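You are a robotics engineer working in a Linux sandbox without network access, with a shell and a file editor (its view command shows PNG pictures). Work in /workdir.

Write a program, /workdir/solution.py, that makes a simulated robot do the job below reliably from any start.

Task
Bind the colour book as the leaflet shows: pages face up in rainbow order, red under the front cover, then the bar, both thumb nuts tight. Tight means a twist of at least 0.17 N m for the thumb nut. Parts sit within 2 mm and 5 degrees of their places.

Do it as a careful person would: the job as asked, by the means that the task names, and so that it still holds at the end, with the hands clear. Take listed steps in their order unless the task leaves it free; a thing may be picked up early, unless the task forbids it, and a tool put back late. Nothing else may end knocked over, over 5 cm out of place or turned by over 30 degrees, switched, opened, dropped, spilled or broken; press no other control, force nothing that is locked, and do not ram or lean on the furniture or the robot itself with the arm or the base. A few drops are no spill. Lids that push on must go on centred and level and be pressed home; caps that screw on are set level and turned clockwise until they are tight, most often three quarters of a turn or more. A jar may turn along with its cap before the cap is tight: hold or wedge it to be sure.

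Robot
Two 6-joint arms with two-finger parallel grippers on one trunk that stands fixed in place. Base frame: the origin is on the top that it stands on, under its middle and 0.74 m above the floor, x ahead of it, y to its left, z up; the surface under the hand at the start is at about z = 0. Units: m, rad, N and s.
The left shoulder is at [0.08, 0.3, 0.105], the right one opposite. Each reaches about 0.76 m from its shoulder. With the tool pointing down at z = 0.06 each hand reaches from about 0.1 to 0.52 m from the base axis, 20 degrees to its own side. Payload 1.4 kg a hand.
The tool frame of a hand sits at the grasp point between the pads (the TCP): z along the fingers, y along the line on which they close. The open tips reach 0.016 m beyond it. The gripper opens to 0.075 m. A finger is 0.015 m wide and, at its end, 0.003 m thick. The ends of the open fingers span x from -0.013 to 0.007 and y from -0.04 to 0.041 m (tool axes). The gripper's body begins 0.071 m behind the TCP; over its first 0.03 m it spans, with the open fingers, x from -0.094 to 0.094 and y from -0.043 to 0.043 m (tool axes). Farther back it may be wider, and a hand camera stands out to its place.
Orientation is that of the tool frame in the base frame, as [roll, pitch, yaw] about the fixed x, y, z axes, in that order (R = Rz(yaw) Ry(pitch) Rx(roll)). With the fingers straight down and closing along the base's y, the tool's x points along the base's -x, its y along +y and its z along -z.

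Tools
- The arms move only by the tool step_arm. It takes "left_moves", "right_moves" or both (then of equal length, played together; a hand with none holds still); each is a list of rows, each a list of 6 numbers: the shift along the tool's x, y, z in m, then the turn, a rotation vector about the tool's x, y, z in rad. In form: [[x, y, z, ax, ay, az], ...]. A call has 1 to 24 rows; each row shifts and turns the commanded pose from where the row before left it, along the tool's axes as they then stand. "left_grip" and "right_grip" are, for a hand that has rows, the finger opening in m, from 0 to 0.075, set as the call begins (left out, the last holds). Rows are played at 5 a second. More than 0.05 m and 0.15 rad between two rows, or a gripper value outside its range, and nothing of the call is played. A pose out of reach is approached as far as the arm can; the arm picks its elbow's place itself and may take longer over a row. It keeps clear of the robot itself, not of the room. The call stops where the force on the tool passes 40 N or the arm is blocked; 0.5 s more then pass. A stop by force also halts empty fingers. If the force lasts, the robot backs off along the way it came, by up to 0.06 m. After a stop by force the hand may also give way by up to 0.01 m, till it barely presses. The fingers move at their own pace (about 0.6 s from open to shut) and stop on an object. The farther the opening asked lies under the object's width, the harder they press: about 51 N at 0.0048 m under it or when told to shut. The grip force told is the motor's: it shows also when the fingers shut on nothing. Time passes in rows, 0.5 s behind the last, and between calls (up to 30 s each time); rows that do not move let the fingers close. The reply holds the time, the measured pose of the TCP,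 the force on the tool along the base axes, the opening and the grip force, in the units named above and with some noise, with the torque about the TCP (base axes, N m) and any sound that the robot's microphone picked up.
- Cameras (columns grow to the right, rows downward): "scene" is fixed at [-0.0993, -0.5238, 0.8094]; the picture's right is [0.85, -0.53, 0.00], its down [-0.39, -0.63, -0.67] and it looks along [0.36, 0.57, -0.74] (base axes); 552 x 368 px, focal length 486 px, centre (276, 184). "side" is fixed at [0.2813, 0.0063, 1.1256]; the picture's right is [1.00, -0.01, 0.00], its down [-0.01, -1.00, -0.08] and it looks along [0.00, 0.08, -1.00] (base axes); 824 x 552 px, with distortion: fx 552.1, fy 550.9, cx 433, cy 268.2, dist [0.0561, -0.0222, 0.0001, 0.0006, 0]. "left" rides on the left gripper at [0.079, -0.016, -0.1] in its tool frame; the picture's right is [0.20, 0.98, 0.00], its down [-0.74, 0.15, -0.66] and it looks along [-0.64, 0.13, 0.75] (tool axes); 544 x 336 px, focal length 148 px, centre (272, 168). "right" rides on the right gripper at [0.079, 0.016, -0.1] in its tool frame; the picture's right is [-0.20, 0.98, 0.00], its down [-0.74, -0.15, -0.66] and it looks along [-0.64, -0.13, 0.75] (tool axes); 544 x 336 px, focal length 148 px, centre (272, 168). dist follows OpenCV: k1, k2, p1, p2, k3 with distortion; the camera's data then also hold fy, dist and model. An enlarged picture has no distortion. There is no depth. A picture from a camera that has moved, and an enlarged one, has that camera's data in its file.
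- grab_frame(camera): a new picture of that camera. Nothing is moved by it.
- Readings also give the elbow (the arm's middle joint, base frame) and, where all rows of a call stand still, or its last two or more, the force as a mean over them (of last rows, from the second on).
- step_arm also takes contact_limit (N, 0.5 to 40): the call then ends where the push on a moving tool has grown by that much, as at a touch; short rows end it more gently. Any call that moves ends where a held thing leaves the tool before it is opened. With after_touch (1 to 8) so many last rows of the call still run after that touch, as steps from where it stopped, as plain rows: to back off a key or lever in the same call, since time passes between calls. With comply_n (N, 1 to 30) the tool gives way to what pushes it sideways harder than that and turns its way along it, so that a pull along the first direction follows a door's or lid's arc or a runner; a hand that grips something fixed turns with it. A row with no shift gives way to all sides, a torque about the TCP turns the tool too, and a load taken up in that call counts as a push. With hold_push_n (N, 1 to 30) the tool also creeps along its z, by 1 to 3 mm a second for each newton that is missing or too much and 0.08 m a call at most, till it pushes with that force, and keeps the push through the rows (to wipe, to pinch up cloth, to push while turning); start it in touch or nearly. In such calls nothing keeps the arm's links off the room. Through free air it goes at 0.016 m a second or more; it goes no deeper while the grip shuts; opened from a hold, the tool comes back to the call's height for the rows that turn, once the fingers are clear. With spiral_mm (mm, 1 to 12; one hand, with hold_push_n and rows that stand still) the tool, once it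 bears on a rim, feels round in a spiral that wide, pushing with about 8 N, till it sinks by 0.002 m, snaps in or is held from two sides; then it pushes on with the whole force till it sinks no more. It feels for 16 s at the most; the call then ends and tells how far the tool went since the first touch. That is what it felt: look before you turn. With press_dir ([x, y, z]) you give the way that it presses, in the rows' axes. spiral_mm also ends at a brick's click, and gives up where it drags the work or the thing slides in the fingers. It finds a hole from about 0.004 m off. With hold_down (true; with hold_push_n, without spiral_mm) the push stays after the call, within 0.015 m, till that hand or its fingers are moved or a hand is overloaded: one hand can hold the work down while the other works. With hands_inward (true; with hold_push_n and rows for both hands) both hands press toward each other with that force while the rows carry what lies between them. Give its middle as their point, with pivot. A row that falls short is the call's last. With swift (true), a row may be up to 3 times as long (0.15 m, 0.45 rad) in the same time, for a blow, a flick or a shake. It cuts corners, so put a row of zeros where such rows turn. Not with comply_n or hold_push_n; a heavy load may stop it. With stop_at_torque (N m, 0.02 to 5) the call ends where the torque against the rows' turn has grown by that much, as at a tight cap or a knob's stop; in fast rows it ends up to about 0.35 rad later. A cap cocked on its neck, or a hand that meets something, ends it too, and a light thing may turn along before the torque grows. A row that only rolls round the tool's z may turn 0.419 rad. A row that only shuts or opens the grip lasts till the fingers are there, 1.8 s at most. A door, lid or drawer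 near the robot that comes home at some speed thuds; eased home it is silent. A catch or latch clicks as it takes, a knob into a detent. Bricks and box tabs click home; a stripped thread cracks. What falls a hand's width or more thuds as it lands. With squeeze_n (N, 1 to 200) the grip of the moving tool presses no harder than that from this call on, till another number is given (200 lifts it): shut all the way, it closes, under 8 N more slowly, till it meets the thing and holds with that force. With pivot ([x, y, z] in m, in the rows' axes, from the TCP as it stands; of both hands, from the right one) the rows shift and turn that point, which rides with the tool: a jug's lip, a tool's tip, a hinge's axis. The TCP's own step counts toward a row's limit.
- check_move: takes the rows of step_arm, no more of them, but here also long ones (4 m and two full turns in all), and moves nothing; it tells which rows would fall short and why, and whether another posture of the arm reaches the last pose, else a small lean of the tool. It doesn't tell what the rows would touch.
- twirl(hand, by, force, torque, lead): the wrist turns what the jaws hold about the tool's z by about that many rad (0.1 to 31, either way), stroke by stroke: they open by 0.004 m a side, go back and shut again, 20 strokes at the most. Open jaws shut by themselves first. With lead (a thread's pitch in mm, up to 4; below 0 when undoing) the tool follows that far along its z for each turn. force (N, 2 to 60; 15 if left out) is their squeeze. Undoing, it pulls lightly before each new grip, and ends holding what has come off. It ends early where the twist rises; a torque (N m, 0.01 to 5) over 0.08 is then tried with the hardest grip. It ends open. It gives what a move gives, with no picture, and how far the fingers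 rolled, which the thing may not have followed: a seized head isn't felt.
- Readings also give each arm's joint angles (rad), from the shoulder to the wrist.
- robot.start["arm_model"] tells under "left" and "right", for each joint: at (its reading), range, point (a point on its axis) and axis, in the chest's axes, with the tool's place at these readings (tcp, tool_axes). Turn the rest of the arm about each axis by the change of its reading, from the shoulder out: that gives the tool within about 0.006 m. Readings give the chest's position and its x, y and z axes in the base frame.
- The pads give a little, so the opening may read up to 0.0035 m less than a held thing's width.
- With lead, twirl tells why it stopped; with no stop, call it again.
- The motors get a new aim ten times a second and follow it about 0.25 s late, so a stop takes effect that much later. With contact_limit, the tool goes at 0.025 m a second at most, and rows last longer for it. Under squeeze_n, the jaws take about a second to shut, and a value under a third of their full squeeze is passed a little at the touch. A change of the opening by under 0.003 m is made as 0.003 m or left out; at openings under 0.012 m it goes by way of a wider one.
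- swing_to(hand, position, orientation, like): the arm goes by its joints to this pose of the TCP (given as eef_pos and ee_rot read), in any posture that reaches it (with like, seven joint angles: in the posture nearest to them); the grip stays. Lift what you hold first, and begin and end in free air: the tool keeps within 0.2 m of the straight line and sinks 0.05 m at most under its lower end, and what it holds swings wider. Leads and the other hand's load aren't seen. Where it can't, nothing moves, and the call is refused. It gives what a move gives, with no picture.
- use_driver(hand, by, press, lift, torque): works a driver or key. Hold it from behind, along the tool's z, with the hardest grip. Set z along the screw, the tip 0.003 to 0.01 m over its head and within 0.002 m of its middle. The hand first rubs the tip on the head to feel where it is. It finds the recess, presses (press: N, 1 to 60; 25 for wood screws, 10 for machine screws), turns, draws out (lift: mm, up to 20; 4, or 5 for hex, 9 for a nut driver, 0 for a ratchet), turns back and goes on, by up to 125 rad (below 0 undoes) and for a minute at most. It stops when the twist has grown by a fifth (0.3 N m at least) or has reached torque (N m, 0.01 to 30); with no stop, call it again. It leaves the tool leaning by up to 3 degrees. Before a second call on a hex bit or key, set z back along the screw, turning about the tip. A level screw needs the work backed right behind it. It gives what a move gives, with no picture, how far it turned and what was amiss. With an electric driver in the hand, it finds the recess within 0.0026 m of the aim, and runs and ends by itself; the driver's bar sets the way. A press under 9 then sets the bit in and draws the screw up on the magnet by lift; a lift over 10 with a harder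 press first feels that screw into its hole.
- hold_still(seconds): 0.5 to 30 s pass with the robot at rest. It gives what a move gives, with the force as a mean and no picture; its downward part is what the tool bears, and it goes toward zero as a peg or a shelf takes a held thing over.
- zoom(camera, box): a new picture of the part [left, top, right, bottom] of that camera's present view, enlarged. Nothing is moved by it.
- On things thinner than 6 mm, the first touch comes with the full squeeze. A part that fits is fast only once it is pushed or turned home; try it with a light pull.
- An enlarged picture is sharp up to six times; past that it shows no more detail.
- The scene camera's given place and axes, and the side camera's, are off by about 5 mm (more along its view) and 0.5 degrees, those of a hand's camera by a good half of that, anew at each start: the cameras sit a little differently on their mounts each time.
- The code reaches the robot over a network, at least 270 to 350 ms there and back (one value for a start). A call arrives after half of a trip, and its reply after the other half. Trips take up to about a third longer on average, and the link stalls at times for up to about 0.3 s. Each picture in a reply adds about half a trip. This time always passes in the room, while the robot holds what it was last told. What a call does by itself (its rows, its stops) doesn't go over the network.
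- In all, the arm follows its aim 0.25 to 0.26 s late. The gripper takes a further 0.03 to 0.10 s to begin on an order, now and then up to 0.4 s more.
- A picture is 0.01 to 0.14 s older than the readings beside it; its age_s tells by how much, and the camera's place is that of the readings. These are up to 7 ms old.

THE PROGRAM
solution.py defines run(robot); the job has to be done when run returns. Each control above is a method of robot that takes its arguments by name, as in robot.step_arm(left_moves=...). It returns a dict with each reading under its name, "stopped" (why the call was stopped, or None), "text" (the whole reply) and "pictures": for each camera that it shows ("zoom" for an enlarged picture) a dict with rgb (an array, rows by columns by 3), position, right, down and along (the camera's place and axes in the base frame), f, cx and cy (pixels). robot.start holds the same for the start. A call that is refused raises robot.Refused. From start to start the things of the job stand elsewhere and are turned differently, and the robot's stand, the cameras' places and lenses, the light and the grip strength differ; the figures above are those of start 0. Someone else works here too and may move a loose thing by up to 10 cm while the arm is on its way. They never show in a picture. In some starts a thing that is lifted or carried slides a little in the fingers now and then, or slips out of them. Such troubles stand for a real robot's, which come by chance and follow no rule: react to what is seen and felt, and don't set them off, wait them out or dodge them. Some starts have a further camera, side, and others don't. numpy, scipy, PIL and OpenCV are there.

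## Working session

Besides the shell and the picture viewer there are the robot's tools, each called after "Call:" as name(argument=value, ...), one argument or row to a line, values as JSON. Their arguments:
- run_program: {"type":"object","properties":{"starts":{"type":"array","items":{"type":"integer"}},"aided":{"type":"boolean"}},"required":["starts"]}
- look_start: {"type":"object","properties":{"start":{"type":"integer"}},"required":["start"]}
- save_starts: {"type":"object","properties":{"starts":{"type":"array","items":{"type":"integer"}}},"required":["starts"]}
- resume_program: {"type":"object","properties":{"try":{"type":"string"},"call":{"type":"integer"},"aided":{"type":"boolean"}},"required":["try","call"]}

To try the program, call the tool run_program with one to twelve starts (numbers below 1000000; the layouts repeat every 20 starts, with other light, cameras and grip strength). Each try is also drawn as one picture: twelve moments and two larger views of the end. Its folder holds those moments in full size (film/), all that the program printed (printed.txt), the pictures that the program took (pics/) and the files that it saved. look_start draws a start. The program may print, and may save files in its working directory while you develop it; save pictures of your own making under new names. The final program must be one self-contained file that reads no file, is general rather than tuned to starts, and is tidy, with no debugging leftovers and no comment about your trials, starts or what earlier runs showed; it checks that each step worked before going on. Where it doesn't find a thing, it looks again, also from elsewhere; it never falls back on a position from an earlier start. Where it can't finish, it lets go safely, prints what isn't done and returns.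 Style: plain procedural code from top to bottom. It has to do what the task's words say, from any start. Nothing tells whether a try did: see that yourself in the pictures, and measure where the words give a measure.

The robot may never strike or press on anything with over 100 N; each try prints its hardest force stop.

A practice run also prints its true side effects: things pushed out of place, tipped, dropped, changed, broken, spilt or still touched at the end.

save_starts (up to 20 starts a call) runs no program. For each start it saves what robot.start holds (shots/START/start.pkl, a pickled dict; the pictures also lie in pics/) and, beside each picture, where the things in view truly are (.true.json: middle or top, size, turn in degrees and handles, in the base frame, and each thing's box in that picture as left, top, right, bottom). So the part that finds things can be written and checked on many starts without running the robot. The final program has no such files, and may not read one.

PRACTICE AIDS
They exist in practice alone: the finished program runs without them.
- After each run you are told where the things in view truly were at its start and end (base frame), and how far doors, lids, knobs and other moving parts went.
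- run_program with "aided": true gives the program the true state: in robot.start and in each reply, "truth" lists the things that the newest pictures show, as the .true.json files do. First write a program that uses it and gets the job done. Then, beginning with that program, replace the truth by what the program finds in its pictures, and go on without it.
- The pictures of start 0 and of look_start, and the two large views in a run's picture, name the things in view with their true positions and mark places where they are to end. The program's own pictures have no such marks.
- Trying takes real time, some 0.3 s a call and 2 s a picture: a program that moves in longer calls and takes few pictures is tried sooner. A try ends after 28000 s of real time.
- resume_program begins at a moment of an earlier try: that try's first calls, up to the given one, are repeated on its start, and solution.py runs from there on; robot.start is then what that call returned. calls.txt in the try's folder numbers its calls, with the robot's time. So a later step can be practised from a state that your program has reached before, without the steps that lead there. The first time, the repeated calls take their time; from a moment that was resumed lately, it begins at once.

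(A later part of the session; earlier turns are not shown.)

```bash
cd /workdir && cat dev/seek.py
```

```text
# ---------------------------------------------------------------- keeping track of things
# The world holds where each loose part was last seen, the pose of the back cover as 'book', and what is on it.

def inspect(arm, kind, guess, spread=NEAR):
    """A close look at a part that lies near a guessed pose."""
    return measure(past_load(arm, look(arm, solid_of(kind, guess), 12)), kind, guess, spread)


def inspect_fallen(arm, point):
    """A close look at a nut that lies near a point, any way up."""
    return measure_fallen(past_load(arm, look(arm, arc(point, 0.03, 0)[:, :3])), point)


def wheel_of(nut):
    return apply(nut, [0, 0, -NUT_WHEEL / 2])


def stack_height(world):
    return sum(SIZE[kind_of(name)][2] for name in world['stack'])


def seat(book, kind, height, post=0):
    """The pose of a part that sits on the posts, its underside at some height over the back cover."""
    x, y, _ = holes('back cover')[post] - holes(kind)[post * (kind != 'nut')]
    return book @ shift(x, y, height + SIZE[kind][2])


def tips_of(book):
    return apply(book, holes('back cover') + [0, 0, POST_LENGTH])


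def top_of(world):
    """The kind of the book's top layer, and its pose on the back cover."""
    kind = kind_of(world['stack'][-1]) if world['stack'] else 'back cover'
    return kind, seat(np.eye(4), kind, stack_height(world) - SIZE[kind][2])


def measure_top(arm, world, book, spread):
    """A close look at the book's top layer, past the nuts that are on it."""
    kind, top = top_of(world)
    view = past_load(arm, look(arm, np.vstack([solid_of(kind, book @ top), tips_of(book)]), 12))
    nuts = [solid_of('nut', seat(book, 'nut', stack_height(world) + 0.004, post)) for post in world['nuts on']]
    return measure(without(view, nuts), kind, book @ top, spread, turnable=False)


def inspect_book(arm, world, book, spread=NEAR):
    """A close look at the book: fits its top layer, then its bare posts. Gives both fits, or None."""
    top = measure_top(arm, world, book, spread)
    if not sound(top, 0.4, 0.65):
        return None
    bare = [post for post in (0, 1) if post not in world['nuts on']]
    guess = levelled(top['pose']) @ inv(top_of(world)[1])
    if not bare:
        return top, dict(pose=guess)
    posts = measure_posts(top['view'], guess, np.array([MM, MM, 0.7 * MM, 0.006, 0.006, 0.01]), bare)
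    return (top, posts) if min(posts['found'][post] for post in bare) > 0.4 else None


def upright(book):
    """The back cover's pose, made level without moving the posts' tips."""
    return level(tips_of(book).mean(0), yaw_of(book)) @ shift(0, -HOLE_Y, -POST_LENGTH)


def note_book(world, book):
    """Enters where the book stands and how it is turned. Its height stays, since only a touch tells that well."""
    world['book'] = level([*upright(book)[:2, 3], world['book height']], yaw_of(book))


def covers(kind, T, point):
    return (np.abs(apply(inv(T), point)[:2]) < np.array(SIZE[kind][:2]) / 2 + 0.004).all()


def has_colour(fit, world, name, doubt=0.0):
    """Whether no sheet that can still be seen matches a fit's colour better than the named one, but for a doubt."""
    gaps = {sheet: min(colour_gap(fit['colour'], known[sheet]) for known in (world['colours'], HUE_AND_SATURATION))
            for sheet in world['colours'] if sheet == name or sheet not in world['stack'][:-1]}
    return gaps[name] <= min(gaps.values()) + doubt


def scan(arm, world, kinds):
    """The parts of some kinds that show from where the hand is, each confirmed in a close look."""
    view, found = past_load(arm, look(arm)), []
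    for kind in kinds:
        height = SIZE['back cover'][2] + stack_height(world) if kind == 'book' else 0.012
        shape = 'page' if kind == 'book' else kind
        for guess in candidates(view, shape, height, 9 if shape == 'page' else 5):
            if any(covers(fit['kind'], fit['pose'], guess[:3, 3]) for fit in found):
                continue
            rough = measure(view, shape, guess, ROUGH)
            if not sound(rough, 0.15, 0.5):
                continue
            if kind == 'book' or (kind == 'page' and not world['stack'] and navy(rough['colour'])):
                for way_round in (np.eye(4), HALF_TURN):
                    book = rough['pose'] @ way_round @ shift(z=-stack_height(world))
                    fits = inspect_book(arm, world, book, ROUGH)
                    if fits:
                        found.append(dict(fits[0], book=fits[1]['pose']))
                        break
                if fits or kind == 'book':
                    continue
            if (support(rough, 4) or 0) < 0.6 if kind == 'nut' else rough['holes'] < 0.03:
                continue
            fit = inspect(arm, kind, rough['pose'], ROUGH)
            if kind == 'page' and has_colour(fit, world, 'front cover'):
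                fit = measure(fit['view'], 'front cover', fit['pose'], NEAR)
            if genuine(fit):
                found.append(fit)
    return found


def scan_for_nuts(arm):
    """The nuts within reach that show from where the hand is, whichever way up they lie."""
    for guess in candidates(past_load(arm, look(arm)), 'nut', 0.012, 8):
        if reach_to(arm, guess[:3, 3]) < FULL_REACH:
            fit = inspect_fallen(arm, guess[:3, 3])
            if genuine(fit):
                yield fit


def genuine(fit):
    """Whether a fit shows a part of the kit, and not some other outline."""
    if fit['kind'] == 'nut':
        return sound(fit) and np.mean(fit['sides']) + (support(fit, 4) or 0) > 1.4 and 15 < fit['colour'][0] < 70
    return sound(fit) and fit['holes'] > 0.08 and (support(fit, 4, 5) or 0) > 0.45


def survey(arm, world):
    """Looks over the arm's side of the table, and calibrates the arm by what it sees."""
    mounted = False
    for place in VIEWPOINTS[:SURVEYED]:
        if travel(arm, viewpoint(arm, *place)):
            mounted = mounted or calibrate_mount(arm)
            for fit in scan(arm, world, ('page', 'bar', 'nut')):
                note_sighting(arm, fit)
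            calibrate(arm)
    park(arm)


def name_marks(arms, world):
    """Enters what the surveys found in the world, and tells the pages apart by their colours."""
    marks = []
    for mark in sorted((mark for arm in arms for mark in arm['marks']), key=lambda mark: -len(mark['colours'])):
        if all(distance(mark['pose'], other['pose']) > 0.03 for other in marks):
            marks.append(mark)
    for kind, names in (('back cover', ['book']), ('bar', ['bar']), ('nut', NUTS)):
        world.update(zip(names, (mark['pose'] for mark in marks if mark['kind'] == kind)))
    sheets = [mark for mark in marks if mark['kind'] in ('page', 'front cover')]
    world['boards'] = [mark['pose'] for mark in sheets]
    if sheets:
        costs = np.array([[np.median([colour_gap(colour, reference) for colour in mark['colours']])
                           for reference in HUE_AND_SATURATION.values()] for mark in sheets])
        for row, column in zip(*linear_sum_assignment(costs ** 2)):
            name, seen = list(HUE_AND_SATURATION)[column], sheets[row]['colours']
            world[name] = sheets[row]['pose']
            world['colours'][name] = min(seen, key=lambda one: sum(colour_gap(one, other) for other in seen))


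def is_part(fit, world, name, doubt=0.0):
    """Whether a fit shows the loose part of that name."""
    if kind_of(name) in ('bar', 'nut'):
        taken = tips_of(world['book'])[world['nuts on']] if world['nuts on'] else []
        return all(norm(tip - fit['pose'][:3, 3]) > 0.035 for tip in taken)
    return 'book' not in fit and has_colour(fit, world, name, doubt)


def strike(world, name, last):
    """Marks a thing as lost, and notes where to look for it first."""
    world.pop(name, None)
    world['last seen'][name] = last


def find(arms, world, name):
    """Looks for a part or the book, first round where it last was. Enters it in the world if it is found."""
    kind = 'book' if name == 'book' else 'page' if name == 'front cover' else kind_of(name)
    places = [(arm, viewpoint(arm, *place)) for place in VIEWPOINTS for arm in arms]
    if name in world['last seen']:
        places.sort(key=lambda place: distance(place[1], world['last seen'][name]))
    for arm, T in places:
        make_way(arms, arm)
        if not travel(arm, T):
            continue
        for fit in scan_for_nuts(arm) if kind == 'nut' else scan(arm, world, [kind]):
            if reach_to(arm, fit['pose'][:3, 3]) < FULL_REACH and (name == 'book' or is_part(fit, world, name)):
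                if name == 'book':
                    note_book(world, fit['book'])
                else:
                    world[name] = resting(fit['pose'])
                return True
    return False


def resting(T):
    return levelled(T) if tilt_of(T) < 3.5 * DEG else T
```

```bash
cd /workdir && cat dev/hand.py
```

```text
# ---------------------------------------------------------------- taking and putting down

def lowest_finger(T, width):
    return apply(T, np.vstack(finger_outline(width)))[:, 2].min()


def choose_grasp(arm, kind, part, goal, most_lean):
    """A pose of the tool on a part, in its frame, that the arm reaches both where it is and at its goal; or None."""
    for lean in np.arange(0, most_lean + 1, 5) * DEG:
        tool = pointing_down(lean)
        tool = shift(z=-GRIP_DEPTH[kind] - lowest_finger(tool, 0)) @ tool
        grasps = [way_round @ tool for way_round in (symmetries(kind) if kind == 'nut' else symmetries('bar'))]
        for room, i in sorted((-room_at(arm, part @ grasp), i) for i, grasp in enumerate(grasps)):
            if -room > 0.1 and any(room_at(arm, goal @ end @ grasps[i]) > 0.1 for end in symmetries(kind)):
                return grasps[i]
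    return None


def turn_to_suit(arm, goal):
    """Takes a symmetric load to be turned so that the arm has the most room at a goal."""
    load = arm['load']
    load['pose'] = max((load['pose'] @ end for end in symmetries(load['kind'])),
                       key=lambda held: room_at(arm, goal @ inv(held)))


def holding(arm):
    """Whether the load is still between the fingers."""
    if arm['load'] is not None and abs(arm['width'] - SIZE[arm['load']['kind']][1] + MM) > 0.004:
        arm['load'] = None
    return arm['load'] is not None


def load_of(arm):
    return tool_of(arm) @ arm['load']['pose']


def check_load(arm, more=np.zeros((0, 3))):
    """Measures how the load sits in the hand. Gives the view, or None if the load is gone or can't be made out."""
    if not holding(arm):
        return None
    load = arm['load']
    view = look(arm, np.vstack([solid_of(load['kind'], load_of(arm)), more]))
    for spread in (NEAR, NEAR * [4, 1, 2, 2, 6, 2]):
        fit = measure(view, load['kind'], view['tool'] @ load['pose'], spread, turnable=False)
        if sound(fit):
            load['pose'] = inv(view['tool']) @ fit['pose']
            return view
    return None


def opening_for(arm, kind):
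    return {arm['hand'] + '_grip': min(OPEN, SIZE[kind][1] + 0.025)}


def take(arm, kind, part, tool):
    """With the hand just over a pose, comes down to it and shuts the fingers. Tells whether they hold the part."""
    short = tool_of(arm)[2, 3] - tool[2, 3]
    if short > 1.2 * MM:
        lower_shoulder(arm, min(short, (6 if kind == 'nut' else 2) * MM))
    grip(arm, 0, 5, squeeze_n=SQUEEZE[kind])
    arm['load'] = dict(kind=kind, pose=inv(tool) @ part)
    return holding(arm)


def pick(arm, world, name, grasp):
    """Looks at a part once more, takes it and lifts it. A part that isn't there is struck from the world."""
    kind = kind_of(name)
    for _ in range(3):
        part = world[name]
        if not travel(arm, shift(z=HOVER) @ part @ grasp, **opening_for(arm, kind)):
            return False
        fit = inspect_fallen(arm, wheel_of(part)) if kind == 'nut' else inspect(arm, kind, part, ROUGH)
        if not (sound(fit) and is_part(fit, world, name, doubt=1.0)):
            strike(world, name, part)
            return False
        world[name] = min((resting(fit['pose']) @ end for end in symmetries(kind)), key=lambda T: norm(gap(T, part)))
        if tilt_of(world[name]) > tilt_of(part) + 6 * DEG:
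            return False
        if norm(gap(world[name], part) * [1, 1, 1, 0.1, 0.1, 0.1 * (kind != 'nut')]) < 0.012:
            break
    else:
        return False
    move(arm, world[name] @ grasp, step=0.012, learn=False)
    if take(arm, kind, world[name], world[name] @ grasp):
        rise(arm)
    if check_load(arm) is None:
        set_back(arm, world[name])
        return False
    return True


def let_go(arm):
    """Opens the fingers and draws them up."""
    width = OPEN if arm['load'] is None else min(OPEN, SIZE[arm['load']['kind']][1] + 0.016)
    arm['load'] = None
    grip(arm, width)
    rise(arm)


def set_back(arm, place):
    """Puts the load down, if there is one, so that neither it nor the fingers go lower than its underside there."""
    if holding(arm):
        turn_to_suit(arm, place)
        tool = place @ inv(arm['load']['pose'])
        floor = place[2, 3] - SIZE[arm['load']['kind']][2]
        travel(arm, shift(z=max(0, floor - lowest_finger(tool, arm['width'])) + 0.5 * MM) @ tool, learn=False)
    let_go(arm)


def clearance(points, T, low, high):
    """How far some points stay outside a rectangle."""
    xy = apply(inv(levelled(T)), points)[:, :2]
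    return np.maximum(np.subtract(low, xy), xy - high).max(1).min(initial=1.0)


def obstacles(world, name):
    """The top faces of all that stands on the table, one part aside: each a pose and a rectangle round it."""
    faces = []
    for T in world['boards']:
        faces.append((level([*T[:2, 3], LAID_OUT_ON['bar']], yaw_of(T)), (-0.165, -0.042), (0.085, 0.042)))
        faces.append((level([*T[:2, 3], LAID_OUT_ON['page']], yaw_of(T)), (-0.075, -0.042), (0.075, 0.042)))
    for other in LAYERS + NUTS + ['book']:
        if other in world and other != name:
            half = np.array(SIZE['back cover' if other == 'book' else kind_of(other)][:2]) / 2
            faces.append((shift(z=0.05 * (other == 'book')) @ world[other], -half, half))
    return faces


def free_spots(world, name):
    """Places for a part on the bare table between the arms, the better ones first."""
    kind = kind_of(name)
    length, width, height = SIZE[kind]
    ground = np.array([[x, y, 0] for x in np.linspace(-length / 2, length / 2, 7) for y in (-width / 2, width / 2)]
                      + [[0, -0.042, 0], [0, 0.042, 0]])
    hand = np.array([[x, y, 0] for x in (-0.125, -0.06, 0, 0.095) for y in (-0.045, 0, 0.045)])
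    taken = obstacles(world, name)
    spots = []
    for x in np.arange(0.15, 0.3, 0.015):
        for y in np.arange(-0.06, 0.14, 0.015):
            for yaw in [0.0] if kind == 'nut' else np.arange(-90, 91, 15) * DEG:
                spot = level([x, y, height], yaw)
                room = min([clearance(apply(spot, ground), *zone) for zone in taken]
                           + [norm(apply(spot, hand)[:, :2], axis=1).min() - 0.05])
                if room > 0.005:
                    spots.append((min(room, 0.025) - 0.01 * abs(yaw) - 0.01 * abs(y - 0.04), spot))
    return [spot for _, spot in sorted(spots, key=lambda entry: -entry[0])]


def relay(arms, world, name, arm, goal):
    """Moves a part to a free spot from which an arm can take it to its goal."""
    kind = kind_of(name)
    spots = free_spots(world, name)[:150]
    for helper in sorted(arms, key=lambda other: distance(tool_of(other, other['zero']), world[name])):
        if choose_grasp(helper, kind, world[name], world[name], 25) is None:
            continue
        for spot in spots:
            grasp = choose_grasp(helper, kind, world[name], spot, 25)
            if grasp is not None and choose_grasp(arm, kind, spot, goal, 10 * (kind != 'nut')) is not None:
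                make_way(arms, helper)
                if pick(helper, world, name, grasp):
                    set_back(helper, spot)
                    world[name] = spot
                return True
    return False


def leaning_hand(arm, world, name, frames, grasp, leans):
    """The first of some leans, at the first of some level frames, for which the hand has room; or None."""
    taken = obstacles(world, name) + [(shift(z=1.0), (-0.03, -0.03), (0.03, 0.03))]
    for lean in leans:
        for frame in frames:
            tool = shift(z=0.0025 * abs(lean) / MOST_LEAN) @ frame @ tilted(lean) @ grasp
            body = apply(tool, BODY)
            free = min(clearance(body[body[:, 2] < T[2, 3] + 0.003], T, low, high) for T, low, high in taken)
            if free > 0.01 and min(reach_to(arm, point) for point in body) > 0.07 and room_at(arm, tool) > 0.08:
                return lean, tool
    return None


def plan_tipping(arms, world, name):
    """An arm, and its tool's poses for taking up a fallen nut and for putting it down more upright; or None."""
    nut, plans = world[name], []
    tilt, bearing = tilt_of(nut), np.arctan2(nut[1, 2], nut[0, 2])
    headings, leans = np.arange(0, 360, 30) * DEG, np.array([1, 0.5, 0]) * min(tilt, MOST_LEAN)
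    here = [level(wheel_of(nut), yaw) for yaw in (headings if tilt > 170 * DEG else [bearing])]
    spots = [level([*spot[:2, 3], 0.012], yaw) for spot in free_spots(world, name)[:40:5] for yaw in headings]
    for arm in arms:
        for way_round in symmetries('bar'):
            grasp = way_round @ shift(z=0.012 - 0.003 * np.sin(tilt)) @ pointing_down()
            put = leaning_hand(arm, world, name, spots, grasp, -leans)
            taking = put and leaning_hand(arm, world, name, here, grasp, leans[leans <= max(0, tilt + put[0] - 0.7)])
            if taking:
                plans.append((max(tilt + put[0] - taking[0], 1.0), taking[0], arm, taking[1], put[1]))
    return min(plans, key=lambda plan: plan[:2])[2:] if plans else None


def tip_nut(arms, world, name):
    """Tips a fallen nut from its top onto its side, or from its side onto its boss. Tells whether it is in reach."""
    nut, plan = world[name], plan_tipping(arms, world, name)
    if plan is None:
        return False
    arm, start, end = plan
    strike(world, name, nut)
    make_way(arms, arm)
    if travel(arm, shift(z=HOVER) @ start, **opening_for(arm, 'nut')):
        fit = inspect(arm, 'nut', nut, ROUGH)
        if (support(fit, 0, 1) or 0) > 0.6:
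            start = shift(*(fit['pose'] - nut)[:3, 3]) @ start
            move(arm, start, step=0.012, learn=False)
            if take(arm, 'nut', fit['pose'], start) and travel(arm, end, learn=False):
                strike(world, name, end)
    let_go(arm)
    return True


def fetch(arms, world, name, arm, goal):
    """Gets a part into an arm's hand, with a grasp that reaches its goal."""
    kind = kind_of(name)
    for _ in range(16):
        if name not in world and not find(arms, world, name):
            return False
        if kind == 'nut' and tilt_of(world[name]) > 10 * DEG:
            if not tip_nut(arms, world, name):
                return False
            continue
        grasp = choose_grasp(arm, kind, world[name], goal, 10 * (kind != 'nut'))
        if grasp is None:
            if not relay(arms, world, name, arm, goal):
                return False
            continue
        make_way(arms, arm)
        if pick(arm, world, name, grasp):
            return True
    return False


def back_off(arm, world, name):
    """Draws the hand up after a step that failed. A part that it has lost is struck from the world."""
    if holding(arm):
        rise(arm)
    if not holding(arm):
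        strike(world, name, tool_of(arm))
        let_go(arm)


# ---------------------------------------------------------------- threading parts on the posts

def mouths_of(arm):
    """Where the load's holes open on its underside."""
    kind = arm['load']['kind']
    return apply(load_of(arm), holes(kind) - [0, 0, SIZE[kind][2]])


def tool_over(arm, book, height, post=0):
    """The tool's pose that holds the load on the posts' axes, its underside at some height over the back cover."""
    return seat(book, arm['load']['kind'], height, post) @ inv(arm['load']['pose'])


def book_under(arm, book):
    """The pose of the book as the load on its posts tells it."""
    return level([*mouths_of(arm).mean(0)[:2], book[2, 3]], yaw_of(load_of(arm))) @ shift(y=-HOLE_Y)


def sight_posts(arm, world):
    """Holds the load beside the posts and measures both. A book that isn't there is struck from the world."""
    load = arm['load']
    for _ in range(4):
        held, book = load['pose'].copy(), world['book']
        beside = shift(*-ASIDE[load['kind']] * book[:3, 1]) @ tool_over(arm, book, POST_LENGTH + 0.004)
        travel(arm, shift(*-0.015 * book[:3, 1]) @ shift(z=0.008) @ beside, beside)
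        view = check_load(arm, tips_of(book))
        if view is None:
            return False
        if norm(gap(load['pose'], held) * [1, 1, 1, 0.05, 0.05, 0.05]) > 0.002:
            continue
        fit = measure_posts(past_load(arm, view), book, np.array([2.5 * MM, 2.5 * MM, 0.8 * MM, 0.003, 0.003, 0.005]))
        if max(fit['found']) < 0.5:
            strike(world, 'book', book)
            return False
        note_book(world, fit['pose'])
        if distance(world['book'], book) < 0.003:
            return True
    return False


def tip_through_hole(arm, book):
    """The book's pose, corrected by where the nearer post's tip shows through its hole."""
    near = norm(tips_of(book) - camera_at(arm), axis=1).argmin()
    view = through_hole(look(arm, mouths_of(arm)[[near]]), arm['load']['kind'], load_of(arm), near)
    fit = measure_posts(view, book, np.array([1.5 * MM, 1.5 * MM, 0, 0, 0, 0]), [near])
    return fit['pose'] if fit['found'][near] > 0.7 else book


def tips_in_holes(arm, book):
    """The book's pose by the tips that stand in the load's holes; None if they don't show."""
    kind, tips = arm['load']['kind'], tips_of(book)
    showing = (tips - mouths_of(arm))[:, 2].min() - SIZE[kind][2]
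    view = check_load(arm)
    if view is None:
        return None
    spread = np.array([0.8 * MM, 0.8 * MM, 0.2 * MM, 0.002, 0.002, 0.01])
    fit = measure_posts(view, book_under(arm, book), spread, length=showing)
    found = upright(fit['pose'])
    return level([*found[:2, 3], book[2, 3]], yaw_of(found)) if max(fit['found']) > 0.5 else None


def dither(attempt):
    """Shifts on a widening spiral, so that no try repeats the one before."""
    return 0.3 * MM * np.sqrt(attempt) * np.array([np.cos(2.4 * attempt), np.sin(2.4 * attempt), 0])


def align(arm, book, sight, offset, posts=(0, 1)):
    """Creeps till the load's holes would meet points at an offset from the posts' tips if the shoulder lowered them.

    Gives the book's pose as last seen, or None.
    """
    wrist, aim, way = slice(3, 4 + len(posts)), arm['q'], np.full(6, np.nan)
    for attempt in range(14):
        book = sight(arm, book)
        if book is None:
            return None
        tool, J, mouths = tool_of(arm), forward(arm, arm['q'])[1], mouths_of(arm)
        rates = np.array([(carried(tool[:3, 3], mouth) @ J)[:3] for mouth in mouths])
        slant = rates[:, :2, 1] / rates[:, 2:, 1]
        to_go = tips_of(book)[list(posts)] + offset - mouths
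        miss, spare = to_go[:, :2] - slant * to_go[:, 2:], -to_go[:, 2].max() - CLEARANCE
        if norm(miss, axis=1).max() < (0.3 + 0.025 * attempt) * MM and -1.7 * MM < spare < 2 * MM:
            break
        effect = (rates[:, :2] - slant[..., None] * rates[:, 2:]).reshape(-1, 6)[:, wrist]
        change = np.zeros(6)
        change[wrist] = np.linalg.lstsq(effect, miss.ravel(), rcond=None)[0]
        shifts = np.abs(change[wrist]) * np.abs(effect).max(0)
        change[wrist] *= (shifts >= min(0.2 * MM, shifts.max())) * (spare > 0.4 * MM - CLEARANCE)
        change[1] = spare / -J[2, 1] * (not -MM < spare < 1.3 * MM)
        aim = np.where(np.sign(change) == way, aim, edge_of_friction(arm, np.sign(change)))
        way = np.sign(change)
        aim = aim + way * np.maximum(np.abs(change), LEAST_CREEP)
        arm['way'] = np.where(way == 0, arm['way'], way)
        if not command(arm, [aim]):
            return None
    return book


def pass_rim(arm, world, book, sight, depth, tries):
    """Gets the load's holes past a rim, some depth under the posts' tips. Gives the book's pose, or None."""
    for attempt in range(tries):
        book = align(arm, book, sight, dither(attempt) - [0, 0, depth])
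        if book is None:
            return None
        rim = tips_of(book)[0, 2] - depth
        if not lower_shoulder(arm, mouths_of(arm)[:, 2].max() - rim + 0.0045) or check_load(arm) is None:
            return None
        over = mouths_of(arm)[:, 2].max() - rim
        if over < -2.3 * MM:
            return book
        if over > -1.2 * MM:
            cover = SIZE['back cover'][2]
            world['book height'] = np.clip(book[2, 3] + 0.5 * over, cover - 2 * MM, cover + 2 * MM)
            book = shift(z=world['book height'] - book[2, 3]) @ book
    return None


def draw_near(arm, book):
    """Pulls the book in by the load on its posts, if it stands too far out for the nuts to be turned freely."""
    excess = max(reach_to(arm, tip) for tip in tips_of(book)) - EASY_REACH
    if excess > 0.003:
        move(arm, shift(x=-min(excess + 0.003, 0.012)) @ tool_of(arm), step=0.003, learn=False)


def slide_on(arm, world):
    """Lowers the load over the tips, the steps under the threads and the shanks, till it is just over the stack."""
    move(arm, tool_over(arm, world['book'], POST_LENGTH + CLEARANCE + 0.5 * MM), step=0.006)
    book = pass_rim(arm, world, world['book'], tip_through_hole, 0, 2)
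    if book is None:
        return False
    book = book_under(arm, book)
    move(arm, tool_over(arm, book, POST_LENGTH - THREAD_LENGTH + CLEARANCE), step=0.004, learn=False)
    book = pass_rim(arm, world, book, tips_in_holes, THREAD_LENGTH, 6)
    if book is None:
        return False
    book, floor = book_under(arm, book), stack_height(world)
    overhang = book[2, 3] + floor - lowest_finger(tool_over(arm, book, floor), arm['width'])
    end = floor + max(0, overhang + 0.3 * MM)
    if move(arm, tool_over(arm, book, end), step=0.005, learn=False):
        draw_near(arm, book)
    return check_load(arm) is not None and mouths_of(arm)[:, 2].max() < book[2, 3] + end + 0.004


def lies_on_stack(arm, world, name, book):
    """Looks whether a part has become the book's top layer, and if so enters it."""
    stacked = dict(world, stack=world['stack'] + [name])
    for back in (0, 0.03):
        if back:
            travel(arm, raised(tool_of(arm)) @ shift(-back, 0, -back))
        fits = inspect_book(arm, stacked, book, NEAR if back == 0 else ROUGH * LEVEL)
        if fits:
            world['stack'].append(name)
            world.pop(name, None)
            note_book(world, fits[1]['pose'])
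            return True
    return False


def add_layer(arms, world, name):
    """Threads a part on the posts and checks that it lies flat on the stack."""
    arm, kind = arms[0], kind_of(name)
    for _ in range(12):
        if 'book' not in world and not find([arm] if holding(arm) else arms, world, 'book'):
            return False
        goal = seat(world['book'], kind, stack_height(world))
        if not holding(arm) and not fetch(arms, world, name, arm, goal):
            return False
        turn_to_suit(arm, goal)
        if sight_posts(arm, world) and slide_on(arm, world):
            note_book(world, book_under(arm, world['book']))
            let_go(arm)
            strike(world, name, goal)
            if lies_on_stack(arm, world, name, world['book']):
                return True
        else:
            back_off(arm, world, name)
    return False
```

```bash
cd /workdir && cat dev/nut.py dev/trace.py dev/load.py dev/ed.py dev/stat.py dev/nuts.py dev/err.py dev/t.sh
```

```text
# ---------------------------------------------------------------- the nuts
# A heading is the way that the hand faces while it points straight down.

def over_nut(nut, heading):
    return level(nut[:3, 3], heading) @ shift(z=FINGER[:, 2].max() - GRIP_DEPTH['nut']) @ pointing_down()


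def heading_of(tool):
    return yaw_of(tool @ HALF_TURN)


def stroke_of(arm, nut):
    """The widest run of headings through which the arm can turn a nut, in clockwise order."""
    best, headings = [], []
    for heading in bearing_of(arm, nut) + np.arange(110, -111, -5) * DEG:
        tool = over_nut(nut, heading)
        if slack(arm, joints_for(arm, tool)) < 0.07:
            headings = []
        elif room_at(arm, tool) > 0.09:
            headings = headings + [heading]
        best = max(best, headings, key=len)
    return best


def clear_heading(arm, book, post):
    """The heading at which the hand's camera best sees the bar past the fingers."""
    nut, to_other = seat(book, 'nut', POST_LENGTH, post), yaw_of(book) + np.pi * post
    headings = bearing_of(arm, nut) + np.arange(110, -111, -5) * DEG
    return min(headings, key=lambda heading: abs(np.cos(heading - to_other) + 0.3)
               - 0.1 * np.sin(heading - yaw_of(book)) + 9 * (room_at(arm, over_nut(nut, heading)) < 0.09))


def book_by_bar(arm, world, book, spread):
    """The book's pose as a close look at the bar tells it, or None."""
    fit = measure_top(arm, world, book, spread * LEVEL)
    return levelled(fit['pose']) @ inv(top_of(world)[1]) if sound(fit, 0.3, 0.7, count=2) else None


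def sight_tip(arm, world, post):
    """Holds a nut over a post. Gives how far the tip stands from the middle of the bar's hole, or None."""
    heading = clear_heading(arm, world['book'], post)
    for _ in range(4):
        before = world['book']
        travel(arm, nut_over(arm, before, POST_LENGTH + 0.022, post, heading) @ shift(-0.006))
        if check_load(arm) is None:
            return None
        book = book_by_bar(arm, world, before, ROUGH)
        if book is None:
            strike(world, 'book', before)
            return None
        note_book(world, book)
        if distance(book, before) < 0.003:
            view = past_load(arm, look(arm, tips_of(book)[[post]]))
            fit = measure_posts(view, book, np.array([MM, MM, 0, 0, 0, 0]), [post])
            return (fit['pose'] - book)[:3, 3].clip(-0.7 * MM, 0.7 * MM) * (fit['found'][post] > 0.6)
    return None


def nut_over(arm, book, height, post, heading):
    """The tool's pose at a heading that holds the nut level on a post's axis, at some height over the back cover."""
    nut = seat(book, 'nut', height, post)
    tool = nut @ inv(arm['load']['pose'])
    return turned_about(tool, nut[:3, 3], heading - heading_of(tool))


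def turned_about(T, centre, angle):
    return level(centre, angle) @ shift(*-centre) @ T


def comes_along(arm, world, book, post):
    """Tries the nut in the hand with a short pull. If its thread has caught, the book comes along and is set down."""
    def line_of_sight(seen):
        ray = tips_of(seen)[post] - camera_at(arm)
        return ray / norm(ray)

    before, low = line_of_sight(book), tool_of(arm)
    move(arm, shift(z=0.009) @ low, step=0.004, learn=False)
    seen = book_by_bar(arm, world, shift(z=0.004) @ book, ROUGH)
    if seen is None or norm(line_of_sight(seen) - before) > norm(line_of_sight(seen) - line_of_sight(book)):
        return False
    return move(arm, low, step=0.003, learn=False)


def set_on(arm, world, post):
    """Lowers the nut in the hand till the post's tip is inside it."""
    offset = sight_tip(arm, world, post)
    if offset is None:
        return False
    book, depth_error = world['book'], np.zeros(3)
    move(arm, nut_over(arm, book, POST_LENGTH + CLEARANCE + 3 * MM, post, heading_of(tool_of(arm))), step=0.006)

    def sight(arm, book):
        return book_by_bar(arm, world, shift(z=world['book height'] - book[2, 3]) @ book, NEAR * 0.6)

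    for attempt in range(6):
        book = check_load(arm) and align(arm, book, sight, offset + depth_error + dither(2 * attempt), [post])
        if book is None or not lower_shoulder(arm, (mouths_of(arm) - tips_of(book))[post, 2] + LEAD_IN + 0.002):
            return False
        book = check_load(arm) and sight(arm, book)
        if book is None:
            return False
        note_book(world, book)
        tip = tips_of(book)[post]
        miss, ray = mouths_of(arm)[0] - tip, tip - camera_at(arm)
        sunk = (tip[2] + tips_of(world['book'])[post, 2]) / 2 - mouths_of(arm)[0, 2]
        if (sunk > 0.65 * LEAD_IN and norm(miss[:2]) < 0.003) or comes_along(arm, world, book, post):
            return True
        depth_error = ray * np.clip(miss[2], -1.5 * MM, 1.5 * MM) / ray[2]
    return False


def turn_nut(arm, tool, centre, start, end, press):
    """Turns the nut clockwise from one angle to another, pressing it down. Gives the twist felt, or None."""
    angles = np.linspace(start, end, int(end - start) + 2)[1:]
    if not move(arm, *(turned_about(tool, centre, -angle) for angle in angles), learn=False, push=press, rest=3):
        return None
    arm['twists'].append(arm['twist'])
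    return arm['twist'] - np.median(arm['twists'])


def release_nut(arm):
    move(arm, tool_of(arm), learn=False)
    let_go(arm)


def inspect_nut(arm, world, post):
    """Looks at the nut on a post. Gives its pose and its height over the bar, or None."""
    height = stack_height(world) + 0.003
    for spread in (NEAR * [1.5, 1.5, 2, 1, 1, 2], ROUGH * [2, 2, 1, 1, 1, 3]):
        before = world['book']
        travel(arm, raised(over_nut(seat(before, 'nut', height, post), clear_heading(arm, before, post))),
               **opening_for(arm, 'nut'))
        book = book_by_bar(arm, world, before, spread)
        if book is not None:
            note_book(world, book)
            fit = inspect(arm, 'nut', seat(book, 'nut', height, post), np.array([MM, MM, 2 * MM, 0.01, 0.01, 0]))
            if sound(fit):
                return levelled(fit['pose']), (fit['pose'] - seat(book, 'nut', stack_height(world), post))[2, 3]
    if book is None:
        strike(world, 'book', before)
    elif (support(measure_posts(fit['view'], book, np.array([MM, MM, 0, 0, 0, 0]), [post]), 14 + post) or 0) > 0.7:
        world['nuts on'].remove(post)
    return None


def clear_of_bar(arm, height):
    """Whether the fingers hold the nut well, and stay clear of the bar when the nut is some height over it."""
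    if check_load(arm) is None:
        return False
    depth = load_of(arm)[2, 3] - lowest_finger(tool_of(arm), arm['width'])
    return 0.004 < depth < SIZE['nut'][2] + max(height, 0) - 0.3 * MM


def give_stroke(arm, thread, span):
    """Turns the nut in the hand by up to some angle, in ever shorter steps as it seats and the twist grows."""
    tool, centre, turned, hard_steps = tool_of(arm), mouths_of(arm)[0], 0.0, 0
    while turned < span - 0.05 and hard_steps < 14:
        free = (thread['height'] - MM) / PITCH * 2 * np.pi
        step = np.clip((TOO_TIGHT - thread['twist']) / TWIST_PER_RAD, 0.05, 0.3)
        step = min(max(step, free), span - turned)
        press = PRESS + PRESS_PER_TWIST * max(thread['twist'], 0) + 2 * max(hard_steps - 6, 0)
        twist = turn_nut(arm, tool, centre, turned, turned + step, min(press, MOST_PRESS))
        if twist is None:
            return
        turned += step
        hard_steps += twist > FELT_TWIST
        thread.update(twist=twist, height=thread['height'] - step / (2 * np.pi) * PITCH)
        if twist >= TIGHT:
            thread['tight'] = clear_of_bar(arm, 0)
            return


def screw_down(arm, world, post):
    """Runs the nut on a post down stroke by stroke, till it is tight. Tells whether it is seen seated then."""
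    thread = world['threads'][post]
    for _ in range(60):
        seen = inspect_nut(arm, world, post)
        if seen is None:
            return False
        nut, height = seen
        if thread['tight'] and height < 1.5 * MM:
            return True
        thread.update(tight=False, height=np.clip(thread['height'], height - 1.5 * MM, height + 0.5 * MM))
        headings = stroke_of(arm, nut)
        if len(headings) < 4 or abs(wrap(yaw_of(world['book']) - thread['book yaw'])) > 25 * DEG:
            return False
        tool = over_nut(nut, headings[0])
        travel(arm, shift(z=0.004) @ tool, learn=False)
        if take(arm, 'nut', nut, tool) and clear_of_bar(arm, thread['height'] - 1.5 * MM):
            give_stroke(arm, thread, headings[0] - headings[-1])
        release_nut(arm)
    return False


def add_nut(arms, world, post):
    """Sets a nut on a post, with the arm that can turn it farthest there, and tightens it."""
    name = NUTS[len(world['nuts on']) - (post in world['nuts on'])]
    for _ in range(8):
        busy = [arm for arm in arms if holding(arm)]
        if 'book' not in world and not find(busy or arms, world, 'book'):
            return False
        goal = seat(world['book'], 'nut', POST_LENGTH, post)
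        arm = max(busy or arms, key=lambda arm: len(stroke_of(arm, goal)))
        if post not in world['nuts on']:
            if not busy and not fetch(arms, world, name, arm, goal):
                return False
            if not set_on(arm, world, post):
                back_off(arm, world, name)
                continue
            strike(world, name, goal)
            world['nuts on'].append(post)
            world['threads'][post] = {'height': POST_LENGTH - LEAD_IN - stack_height(world), 'twist': 0.0,
                                      'tight': False, 'book yaw': yaw_of(world['book'])}
            for end in stroke_of(arm, goal)[-1:]:
                bearing = bearing_of(arm, goal)
                give_stroke(arm, world['threads'][post], wrap(heading_of(tool_of(arm)) - bearing) + bearing - end)
            release_nut(arm)
        make_way(arms, arm)
        if screw_down(arm, world, post):
            return True
    return False


# ---------------------------------------------------------------- the job

def clear_hands(arms, world):
    """Puts down whatever is still held, and takes both hands away."""
    for arm in arms:
        if holding(arm):
            for spot in free_spots(world, arm['load']['kind'])[:1]:
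                set_back(arm, spot)
        park(arm)


def bind(arms, world):
    steps = [(add_layer, name, name + ' on the posts') for name in LAYERS if name not in world['stack']]
    steps += [(add_nut, post, side + ' nut tight') for post, side in enumerate(('left', 'right'))
              if not world['threads'].get(post, {}).get('tight')]
    try:
        while steps and steps[0][0](arms, world, steps[0][1]):
            steps.pop(0)
    except arms[0]['robot'].Refused as refusal:
        print('The robot refused a call:', refusal)
    clear_hands(arms, world)
    print('Not done: ' + ', '.join(step[2] for step in steps) if steps else 'The book is bound.')


def run(robot):
    arms = [make_arm(robot, 'left'), make_arm(robot, 'right')]
    world = {'stack': [], 'nuts on': [], 'threads': {}, 'last seen': {}, 'colours': dict(HUE_AND_SATURATION),
             'book height': SIZE['back cover'][2]}
    for arm in arms[::-1]:
        survey(arm, world)
    name_marks(arms, world)
    bind(arms, world)


# ---- development tracing
import pickle, time
np.set_printoptions(precision=1, suppress=True, linewidth=220)
_T = dict(depth=0, clock=0, call=0, f=open('trace.txt', 'w'), pic=0)
def _say(*a): print('%4d %5.0f' % (_T['call'], _T['clock']), ' ' * _T['depth'], *a, file=_T['f'], flush=True)
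def _p(T): return '(%.1f %.1f %.1f y%.1f t%.1f)' % (*T[:3, 3] * 1e3, yaw_of(T) / DEG, tilt_of(T) / DEG)
def _s(x):
    if isinstance(x, dict):
        if 'hand' in x: return x['hand'][0].upper()
        if 'sides' in x: return 'fit[%s %s s%s h%.2f hs%s c(%.0f %.2f %.2f)]' % (x['kind'], _p(x['pose']), [round(v, 2) for v in x['sides']], x['holes'], '%.2f' % (support(x, 4, 5) or 0), *x['colour'])
        if 'found' in x: return 'posts[%s %s n%s]' % (_p(x['pose']), [round(v, 2) for v in x['found']], [int((x['clear'] & (x['numbers'] % 2 == i)).sum()) for i in (0, 1)])
        if 'rgb' in x: return 'v%s' % x.get('id')
        return ''
    if isinstance(x, np.ndarray): return _p(x) if x.shape == (4, 4) else str(x * 1e3) if x.size <= 6 and x.ndim == 1 else ''
    if isinstance(x, (list, tuple)): return '[' + ' '.join(_s(v) for v in x[:9]) + ']'
    if callable(x): return ''
    if isinstance(x, float): return '%.4f' % x
    return str(x)
def _wrap(name, enter=False, after=None, args=True):
    f = globals()[name]
    def g(*a, **k):
        text = ' '.join(_s(v) for v in a) if args else ''
        if enter: _say('>', name, text); _T['depth'] += 1
        try: r = f(*a, **k)
        finally: _T['depth'] -= enter
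        _say('<' if enter else ' ', name, '' if enter else text, '=', _s(r), after(r, *a) if after else '')
        return r
    globals()[name] = g
class _Robot:
    def __init__(s, robot): s.r = robot; s.start = robot.start; s.Refused = robot.Refused
    def __getattr__(s, n):
        def call(**k):
            r = getattr(s.r, n)(**k); _T['call'] += 1; _T['clock'] = r.get('clock', _T['clock']); _T['last'] = r
            if r.get('stopped'): _say('STOP', n, r['stopped'])
            odd = [l[:150] for l in r['text'].split('\n') if l.strip() and not l.startswith(('left_', 'right_', 'chest', 'clock', 'left joints allow', 'right joints allow', 'stopped'))]
            if odd and n not in ('zoom', 'grab_frame'): _say('TEXT', odd[:3])
            if n == 'twirl': _say('TWIRL', k, [l for l in r['text'].split('\n') if not l.startswith(('left_', 'right_', 'chest', 'clock'))])
            return r
        return call
_look = look
def look(arm, *a, **k):
    v = _look(arm, *a, **k); v['id'] = _T['call']
    ok, jpg = cv2.imencode('.jpg', v['rgb'].astype(np.uint8), [cv2.IMWRITE_JPEG_QUALITY, 97, cv2.IMWRITE_JPEG_SAMPLING_FACTOR, cv2.IMWRITE_JPEG_SAMPLING_FACTOR_444])
    with open('views%d.pkl' % (v['id'] // 700), 'ab') as f:
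        pickle.dump(dict(id=v['id'], jpg=jpg, camera=v['camera'], tool=v['tool'], f=v['f'], centre=v['centre'], width=arm['width'], load=arm['load'], q=v['q'], way=v['way'], hand=arm['hand']), f)
    return v
def _truth(*names): return [(t['name'][-5:], t['centre'], t.get('yaw'), t.get('tilt')) for t in _T['last'].get('truth', []) if any(n in t['name'] for n in names)]
def _force(arm): return np.array(_T['last'].get(arm['hand'] + '_ft_force', [0, 0, 0]))
def _z(r, arm, *a): return ('z %s' % (mouths_of(arm)[:, 2] * 1e3) if arm['load'] else 'tool %s' % _p(tool_of(arm))) + ' F%s' % _force(arm)
for _n in ('survey', 'scan', 'find', 'pick', 'relay', 'fetch', 'add_layer', 'sight_posts', 'slide_on', 'pass_rim', 'inspect_book', 'set_back', 'add_nut', 'screw_down', 'set_on', 'lies_on_stack', 'back_off', 'tip_nut'):
    if _n in globals(): _wrap(_n, True)
_measure = measure
def _fallen(*a, f=measure_fallen):
    g = globals(); m, g['measure'] = g['measure'], _measure
    try: return f(*a)
    finally: g['measure'] = m
measure_fallen = _fallen
_wrap('measure_fallen'); _wrap('measure'); _wrap('measure_posts'); _wrap('set_aim')
_wrap('calibrate_mount', after=lambda r, arm: gap(arm['mount'], arm['given mount'])[:3] * 1e3)
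_wrap('calibrate', after=lambda r, arm, *a: (len(arm['sightings']), (arm['errors'] * 1e3).round().astype(int).tolist()))
_wrap('name_marks', args=False, after=lambda r, arms, w: ' '.join(k + _p(v) for k, v in w.items() if isinstance(v, np.ndarray)))
_wrap('check_load', after=lambda r, arm, *a: arm['load'] and _p(inv(pointing_down()) @ arm['load']['pose']) + ' w%.1f ' % (arm['width'] * 1e3) + _z(r, arm))
for _n in ('lower_shoulder',): _wrap(_n, after=_z)
def _m(r, arm, *a): return '' if r is None else 'M %s' % ((mouths_of(arm) - tips_of(r)[:len(mouths_of(arm))]).ravel() * 1e3)
for _n in ('tip_through_hole', 'tips_in_holes'): _wrap(_n, after=_m, args=False)
_wrap('turn_nut', args=False, after=lambda r, arm, tool, c, a, b, p: 'to %.2f press %.0f raw %.2f lag %.1f F%s %s %s' % (b, p, arm['twist'], (arm['aims'] - arm['q'])[5] * 1e3, _force(arm), _p(tool_of(arm)), _truth('bar') or ''))
_wrap('give_stroke', args=False, after=lambda r, arm, t, span: 'span %.2f h %.2f twist %.3f tight %s' % (span, t['height'] * 1e3, t['twist'], t['tight']))
_wrap('comes_along', args=False); _wrap('inspect_nut', args=False); _wrap('sight_tip', args=False); _wrap('clear_of_bar', args=False)
_wrap('book_by_bar', args=False, after=lambda r, arm, *a: '' if r is None or not arm['load'] else 'M %s' % (min(mouths_of(arm) - tips_of(r), key=norm) * 1e3))
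_wrap('move', after=lambda r, arm, *a: (gap(tool_of(arm), a[-1]) * 1e3, _force(arm)))
_wrap('travel', after=lambda r, arm, *a: gap(tool_of(arm), a[-1]) * 1e3)
def _keep(name):
    f = globals()[name]
    def g(arms, world, *a):
        _save(arms, world, (name,) + a)
        return f(arms, world, *a)
    globals()[name] = g
def _save(arms, world, at):
    pictures = {h: {k: (np.zeros((336, 544, 0)) if k == 'rgb' else v) for k, v in arms[0]['robot'].start['pictures'][h].items()} for h in ('left', 'right')}
    with open('states.pkl', 'ab') as f:
        pickle.dump(dict(call=_T['call'], clock=_T['clock'], arms=[{k: v for k, v in arm.items() if k not in ('robot', 'sightings')} for arm in arms], world=world, pictures=pictures, at=at), f)
    _say('STATE', at)
for _n in ('add_layer', 'add_nut'):
    if _n in globals(): _keep(_n)
_run = run
def run(robot):
    try:
        robot = _Robot(robot)
        if robot.start['clock'] < 1: return _run(robot)
        import base64, zlib
        states = pickle.loads(zlib.decompress(base64.b64decode(_STATES)))
        state = min(states, key=lambda s: abs(s['clock'] - robot.start['clock']))
        _T['call'], _T['clock'], _T['last'] = state['call'], robot.start['clock'], robot.start
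        _say('RESUME', state['at'], state['clock'], list(robot.start))
        first, robot.start = robot.start, dict(robot.start, pictures=state['pictures'])
        for arm in state['arms']:
            arm['robot'] = robot; arm.setdefault('twists', [])
            if state['at'] == 'end': take_reading(arm, first); lose_aim(arm)
        state['world'].setdefault('threads', {}); state['world'].setdefault('book height', 0.005)
        globals().get('experiment', globals().get('bind'))(state['arms'], state['world'])
    except Exception:
        import traceback; _say(traceback.format_exc()); print(traceback.format_exc()[-600:])
import pickle, json, glob, time
for _f in ('const','geo','vis','det','arm'): exec(open(f'/workdir/dev/{_f}.py').read())
np.set_printoptions(precision=3,suppress=True,linewidth=200)
def rpose(r,h): return pose(Rotation.from_euler('xyz',r[h+'_ee_rot']).as_matrix(),r[h+'_eef_pos'])
def draw(view,X,im=None,col=(0,255,255),k=1):
    if im is None: im=cv2.resize(view['rgb'],None,fx=k,fy=k,interpolation=cv2.INTER_CUBIC).clip(0,255).astype(np.uint8)
    for u in (project(view,X)+.5)*k-.5:
        if np.abs(u).max()<9000: cv2.circle(im,tuple(np.round(u).astype(int).tolist()),0 if k==1 else 1,col,-1)
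    return im
def sheet(ims,n,f='/tmp/a.png'):
    ims=list(ims)+[np.zeros_like(ims[0])]*(-len(ims)%n)
    cv2.imwrite(f,np.vstack([np.hstack(ims[i:i+n]) for i in range(0,len(ims),n)])[:,:,::-1])
def things(s):
    th={}
    for f in glob.glob(f'/workdir/shots/{s}/pics/*.true.json'):
        for t in json.load(open(f))['things']: th[(t['name'],tuple(t['centre']))]=t
    return list(th.values())
def start_of(s): return pickle.load(open(f'/workdir/shots/{s}/start.pkl','rb'))
def review(e,width=0.053):
    v=e['view']; p=dict(rgb=v['rgb'],f=v['f'],cx=v['centre'][0]+.5,cy=v['centre'][1]+.5)
    return make_view(p,v['camera'],v['tool'],e.get('width',width))
def crop(im,u,w,h):
    u=np.round(u).astype(int); im=np.pad(im,((h,h),(w,w),(0,0))); u=np.clip(u,0,[im.shape[1]-2*w,im.shape[0]-2*h])
    return im[u[1]:u[1]+2*h,u[0]:u[0]+2*w]
def views(run):
    out={}
    for name in glob.glob(f'/workdir/runs/{run}/views*.pkl'):
      with open(name,'rb') as f:
        while True:
            try: e=pickle.load(f)
            except EOFError: break
            out[e['id']]=e
    return out
def view_of(e):
    rgb=cv2.imdecode(e['jpg'],1).astype(np.float32)
    return dict(make_view(dict(rgb=rgb,f=e['f'],cx=e['centre'][0]+.5,cy=e['centre'][1]+.5),e['camera'],e['tool'],e['width']),q=e['q'],way=e['way'])
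def edit(p, *pairs):
    p='/workdir/dev/'+p+'.py'; s=open(p).read()
    for a,b in pairs:
        if isinstance(a,tuple):
            i=s.index(a[0]); a=s[i:s.index(a[1],i) if a[1] else None]
        assert s.count(a)==1,(p,a,s.count(a))
        s=s.replace(a,b)
    open(p,'w').write(s)
import sys,re,glob
for run in sys.argv[1:]:
  for d in sorted(glob.glob(f'/workdir/runs/{run}*')):
    out=[];n=0
    for l in open(d+'/trace.txt'):
        w=l.split()
        if len(w)<3: continue
        if '> add_layer' in l or '> add_nut' in l: out.append('\n %s@%s/%s:'%(re.sub(r'.*\] +','',l).split()[0],w[0],w[1]))
        elif w[2] in('tip_through_hole','tips_in_holes'): n+=1; k=w[2]=='tips_in_holes'; out+=['(blind)'] if ' None' in l else []
        elif w[2]=='lower_shoulder' and n: out.append('%s%d'%('L' if k else 'T',n)); n=0
        elif '< slide_on' in l: out.append('ok' if 'True' in l else 'FAIL'); n=0
        elif '< sight_posts' in l and 'None' in l: out.append('NOSIGHT')
        elif '> relay' in l: out.append('relay')
        elif '> find' in l: out.append('FIND')
        elif '< pick' in l and 'False' in l: out.append('NOPICK')
        elif w[2] in('STOP','SOUND'): out.append(' '.join(w[2:8]))
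    print(d.split('/')[-1],' '.join(out))
import sys,re,glob
for run in sys.argv[1:]:
  for d in sorted(glob.glob(f'/workdir/runs/{run}*')):
    out=[];tw=[];on=False
    for l in open(d+'/trace.txt'):
        w=l.split()
        if len(w)<3: continue
        if '> add_nut' in l: out.append('\n  nut%s@%s:'%(w[-1],w[0])); on=True
        if not on: continue
        if '> set_on' in l: out.append('set'+w[4])
        elif '< set_on' in l and 'False' in l: out.append('NOSET')
        elif w[2]=='turn_nut': tw.append('%d'%(float(w[4])*100) if w[4]!='None' else 'X')
        elif w[2]=='give_stroke':
            k=next((i for i,v in enumerate(tw) if v=='X' or int(v)>5),len(tw))
            out.append('['+' '.join(tw[k:])+']' if k<len(tw) else '.'); tw=[]
        elif w[2]=='book_by_bar' and w[4]!='None': yaw=w[7][1:-2]
        elif w[2]=='inspect_nut': out.append('NOSEE' if w[4]=='None' else '%.1f/%s'%(float(w[-1][:-1])*1e3,yaw.lstrip('-')))
        elif w[2]=='clear_of_bar' and 'False' in l: out.append('NOCLEAR')
        elif '> find' in l: out.append('FIND@'+w[0])
        elif '< pick' in l and 'False' in l: out.append('NOPICK@'+w[0])
        elif w[2] in('STOP','TEXT'): out.append(' '.join(w[2:12])+'@'+w[0])
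    print(d.split('/')[-1],' '.join(out).replace(' . ',' '))
import re,glob,sys,numpy as np
np.set_printoptions(precision=1,suppress=True,linewidth=200)
for run in sys.argv[1:]:
  for d in sorted(glob.glob(f'/workdir/runs/{run}*')):
    E={'pick':[],'nut':[]}; ctx=None; prev=''
    for l in open(d+'/trace.txt'):
        if '> pick' in l: ctx='pick'
        if '< pick' in l: ctx=None
        m=re.search(r' move [LR] \([-\d.]+ [-\d.]+ ([-\d.]+).*True \(array\(\[(.*?)\]',l)
        if m and ctx and float(m[1])<50: E['pick'].append([float(v) for v in m[2].split(',')])
        m=re.search(r' travel .*True \[(.*?)\]',l)
        if m and 'inspect_nut' in prev: E['nut'].append([float(v) for v in m[1].split()])
        prev=l
    print(d.split('/')[-1],*['%s %s sd%s'%(k,np.mean(v,0)[:3],np.std(v,0)[:3]) for k,v in E.items() if v])
# t.sh run from to [exclude pattern] [width]
awk -v a=$2 -v b=$3 '$1>=a && $1<=b' /workdir/runs/$1/trace.txt | grep -v -E "${4:-ZZZ}" | sed 's/array//g; s/F\[0 0 0\]//; s/\([ [(-]\)0\.\([0-9]\)/\1.\2/g; s/, / /g' | tr -s ' ' | cut -c1-${5:-190}
```

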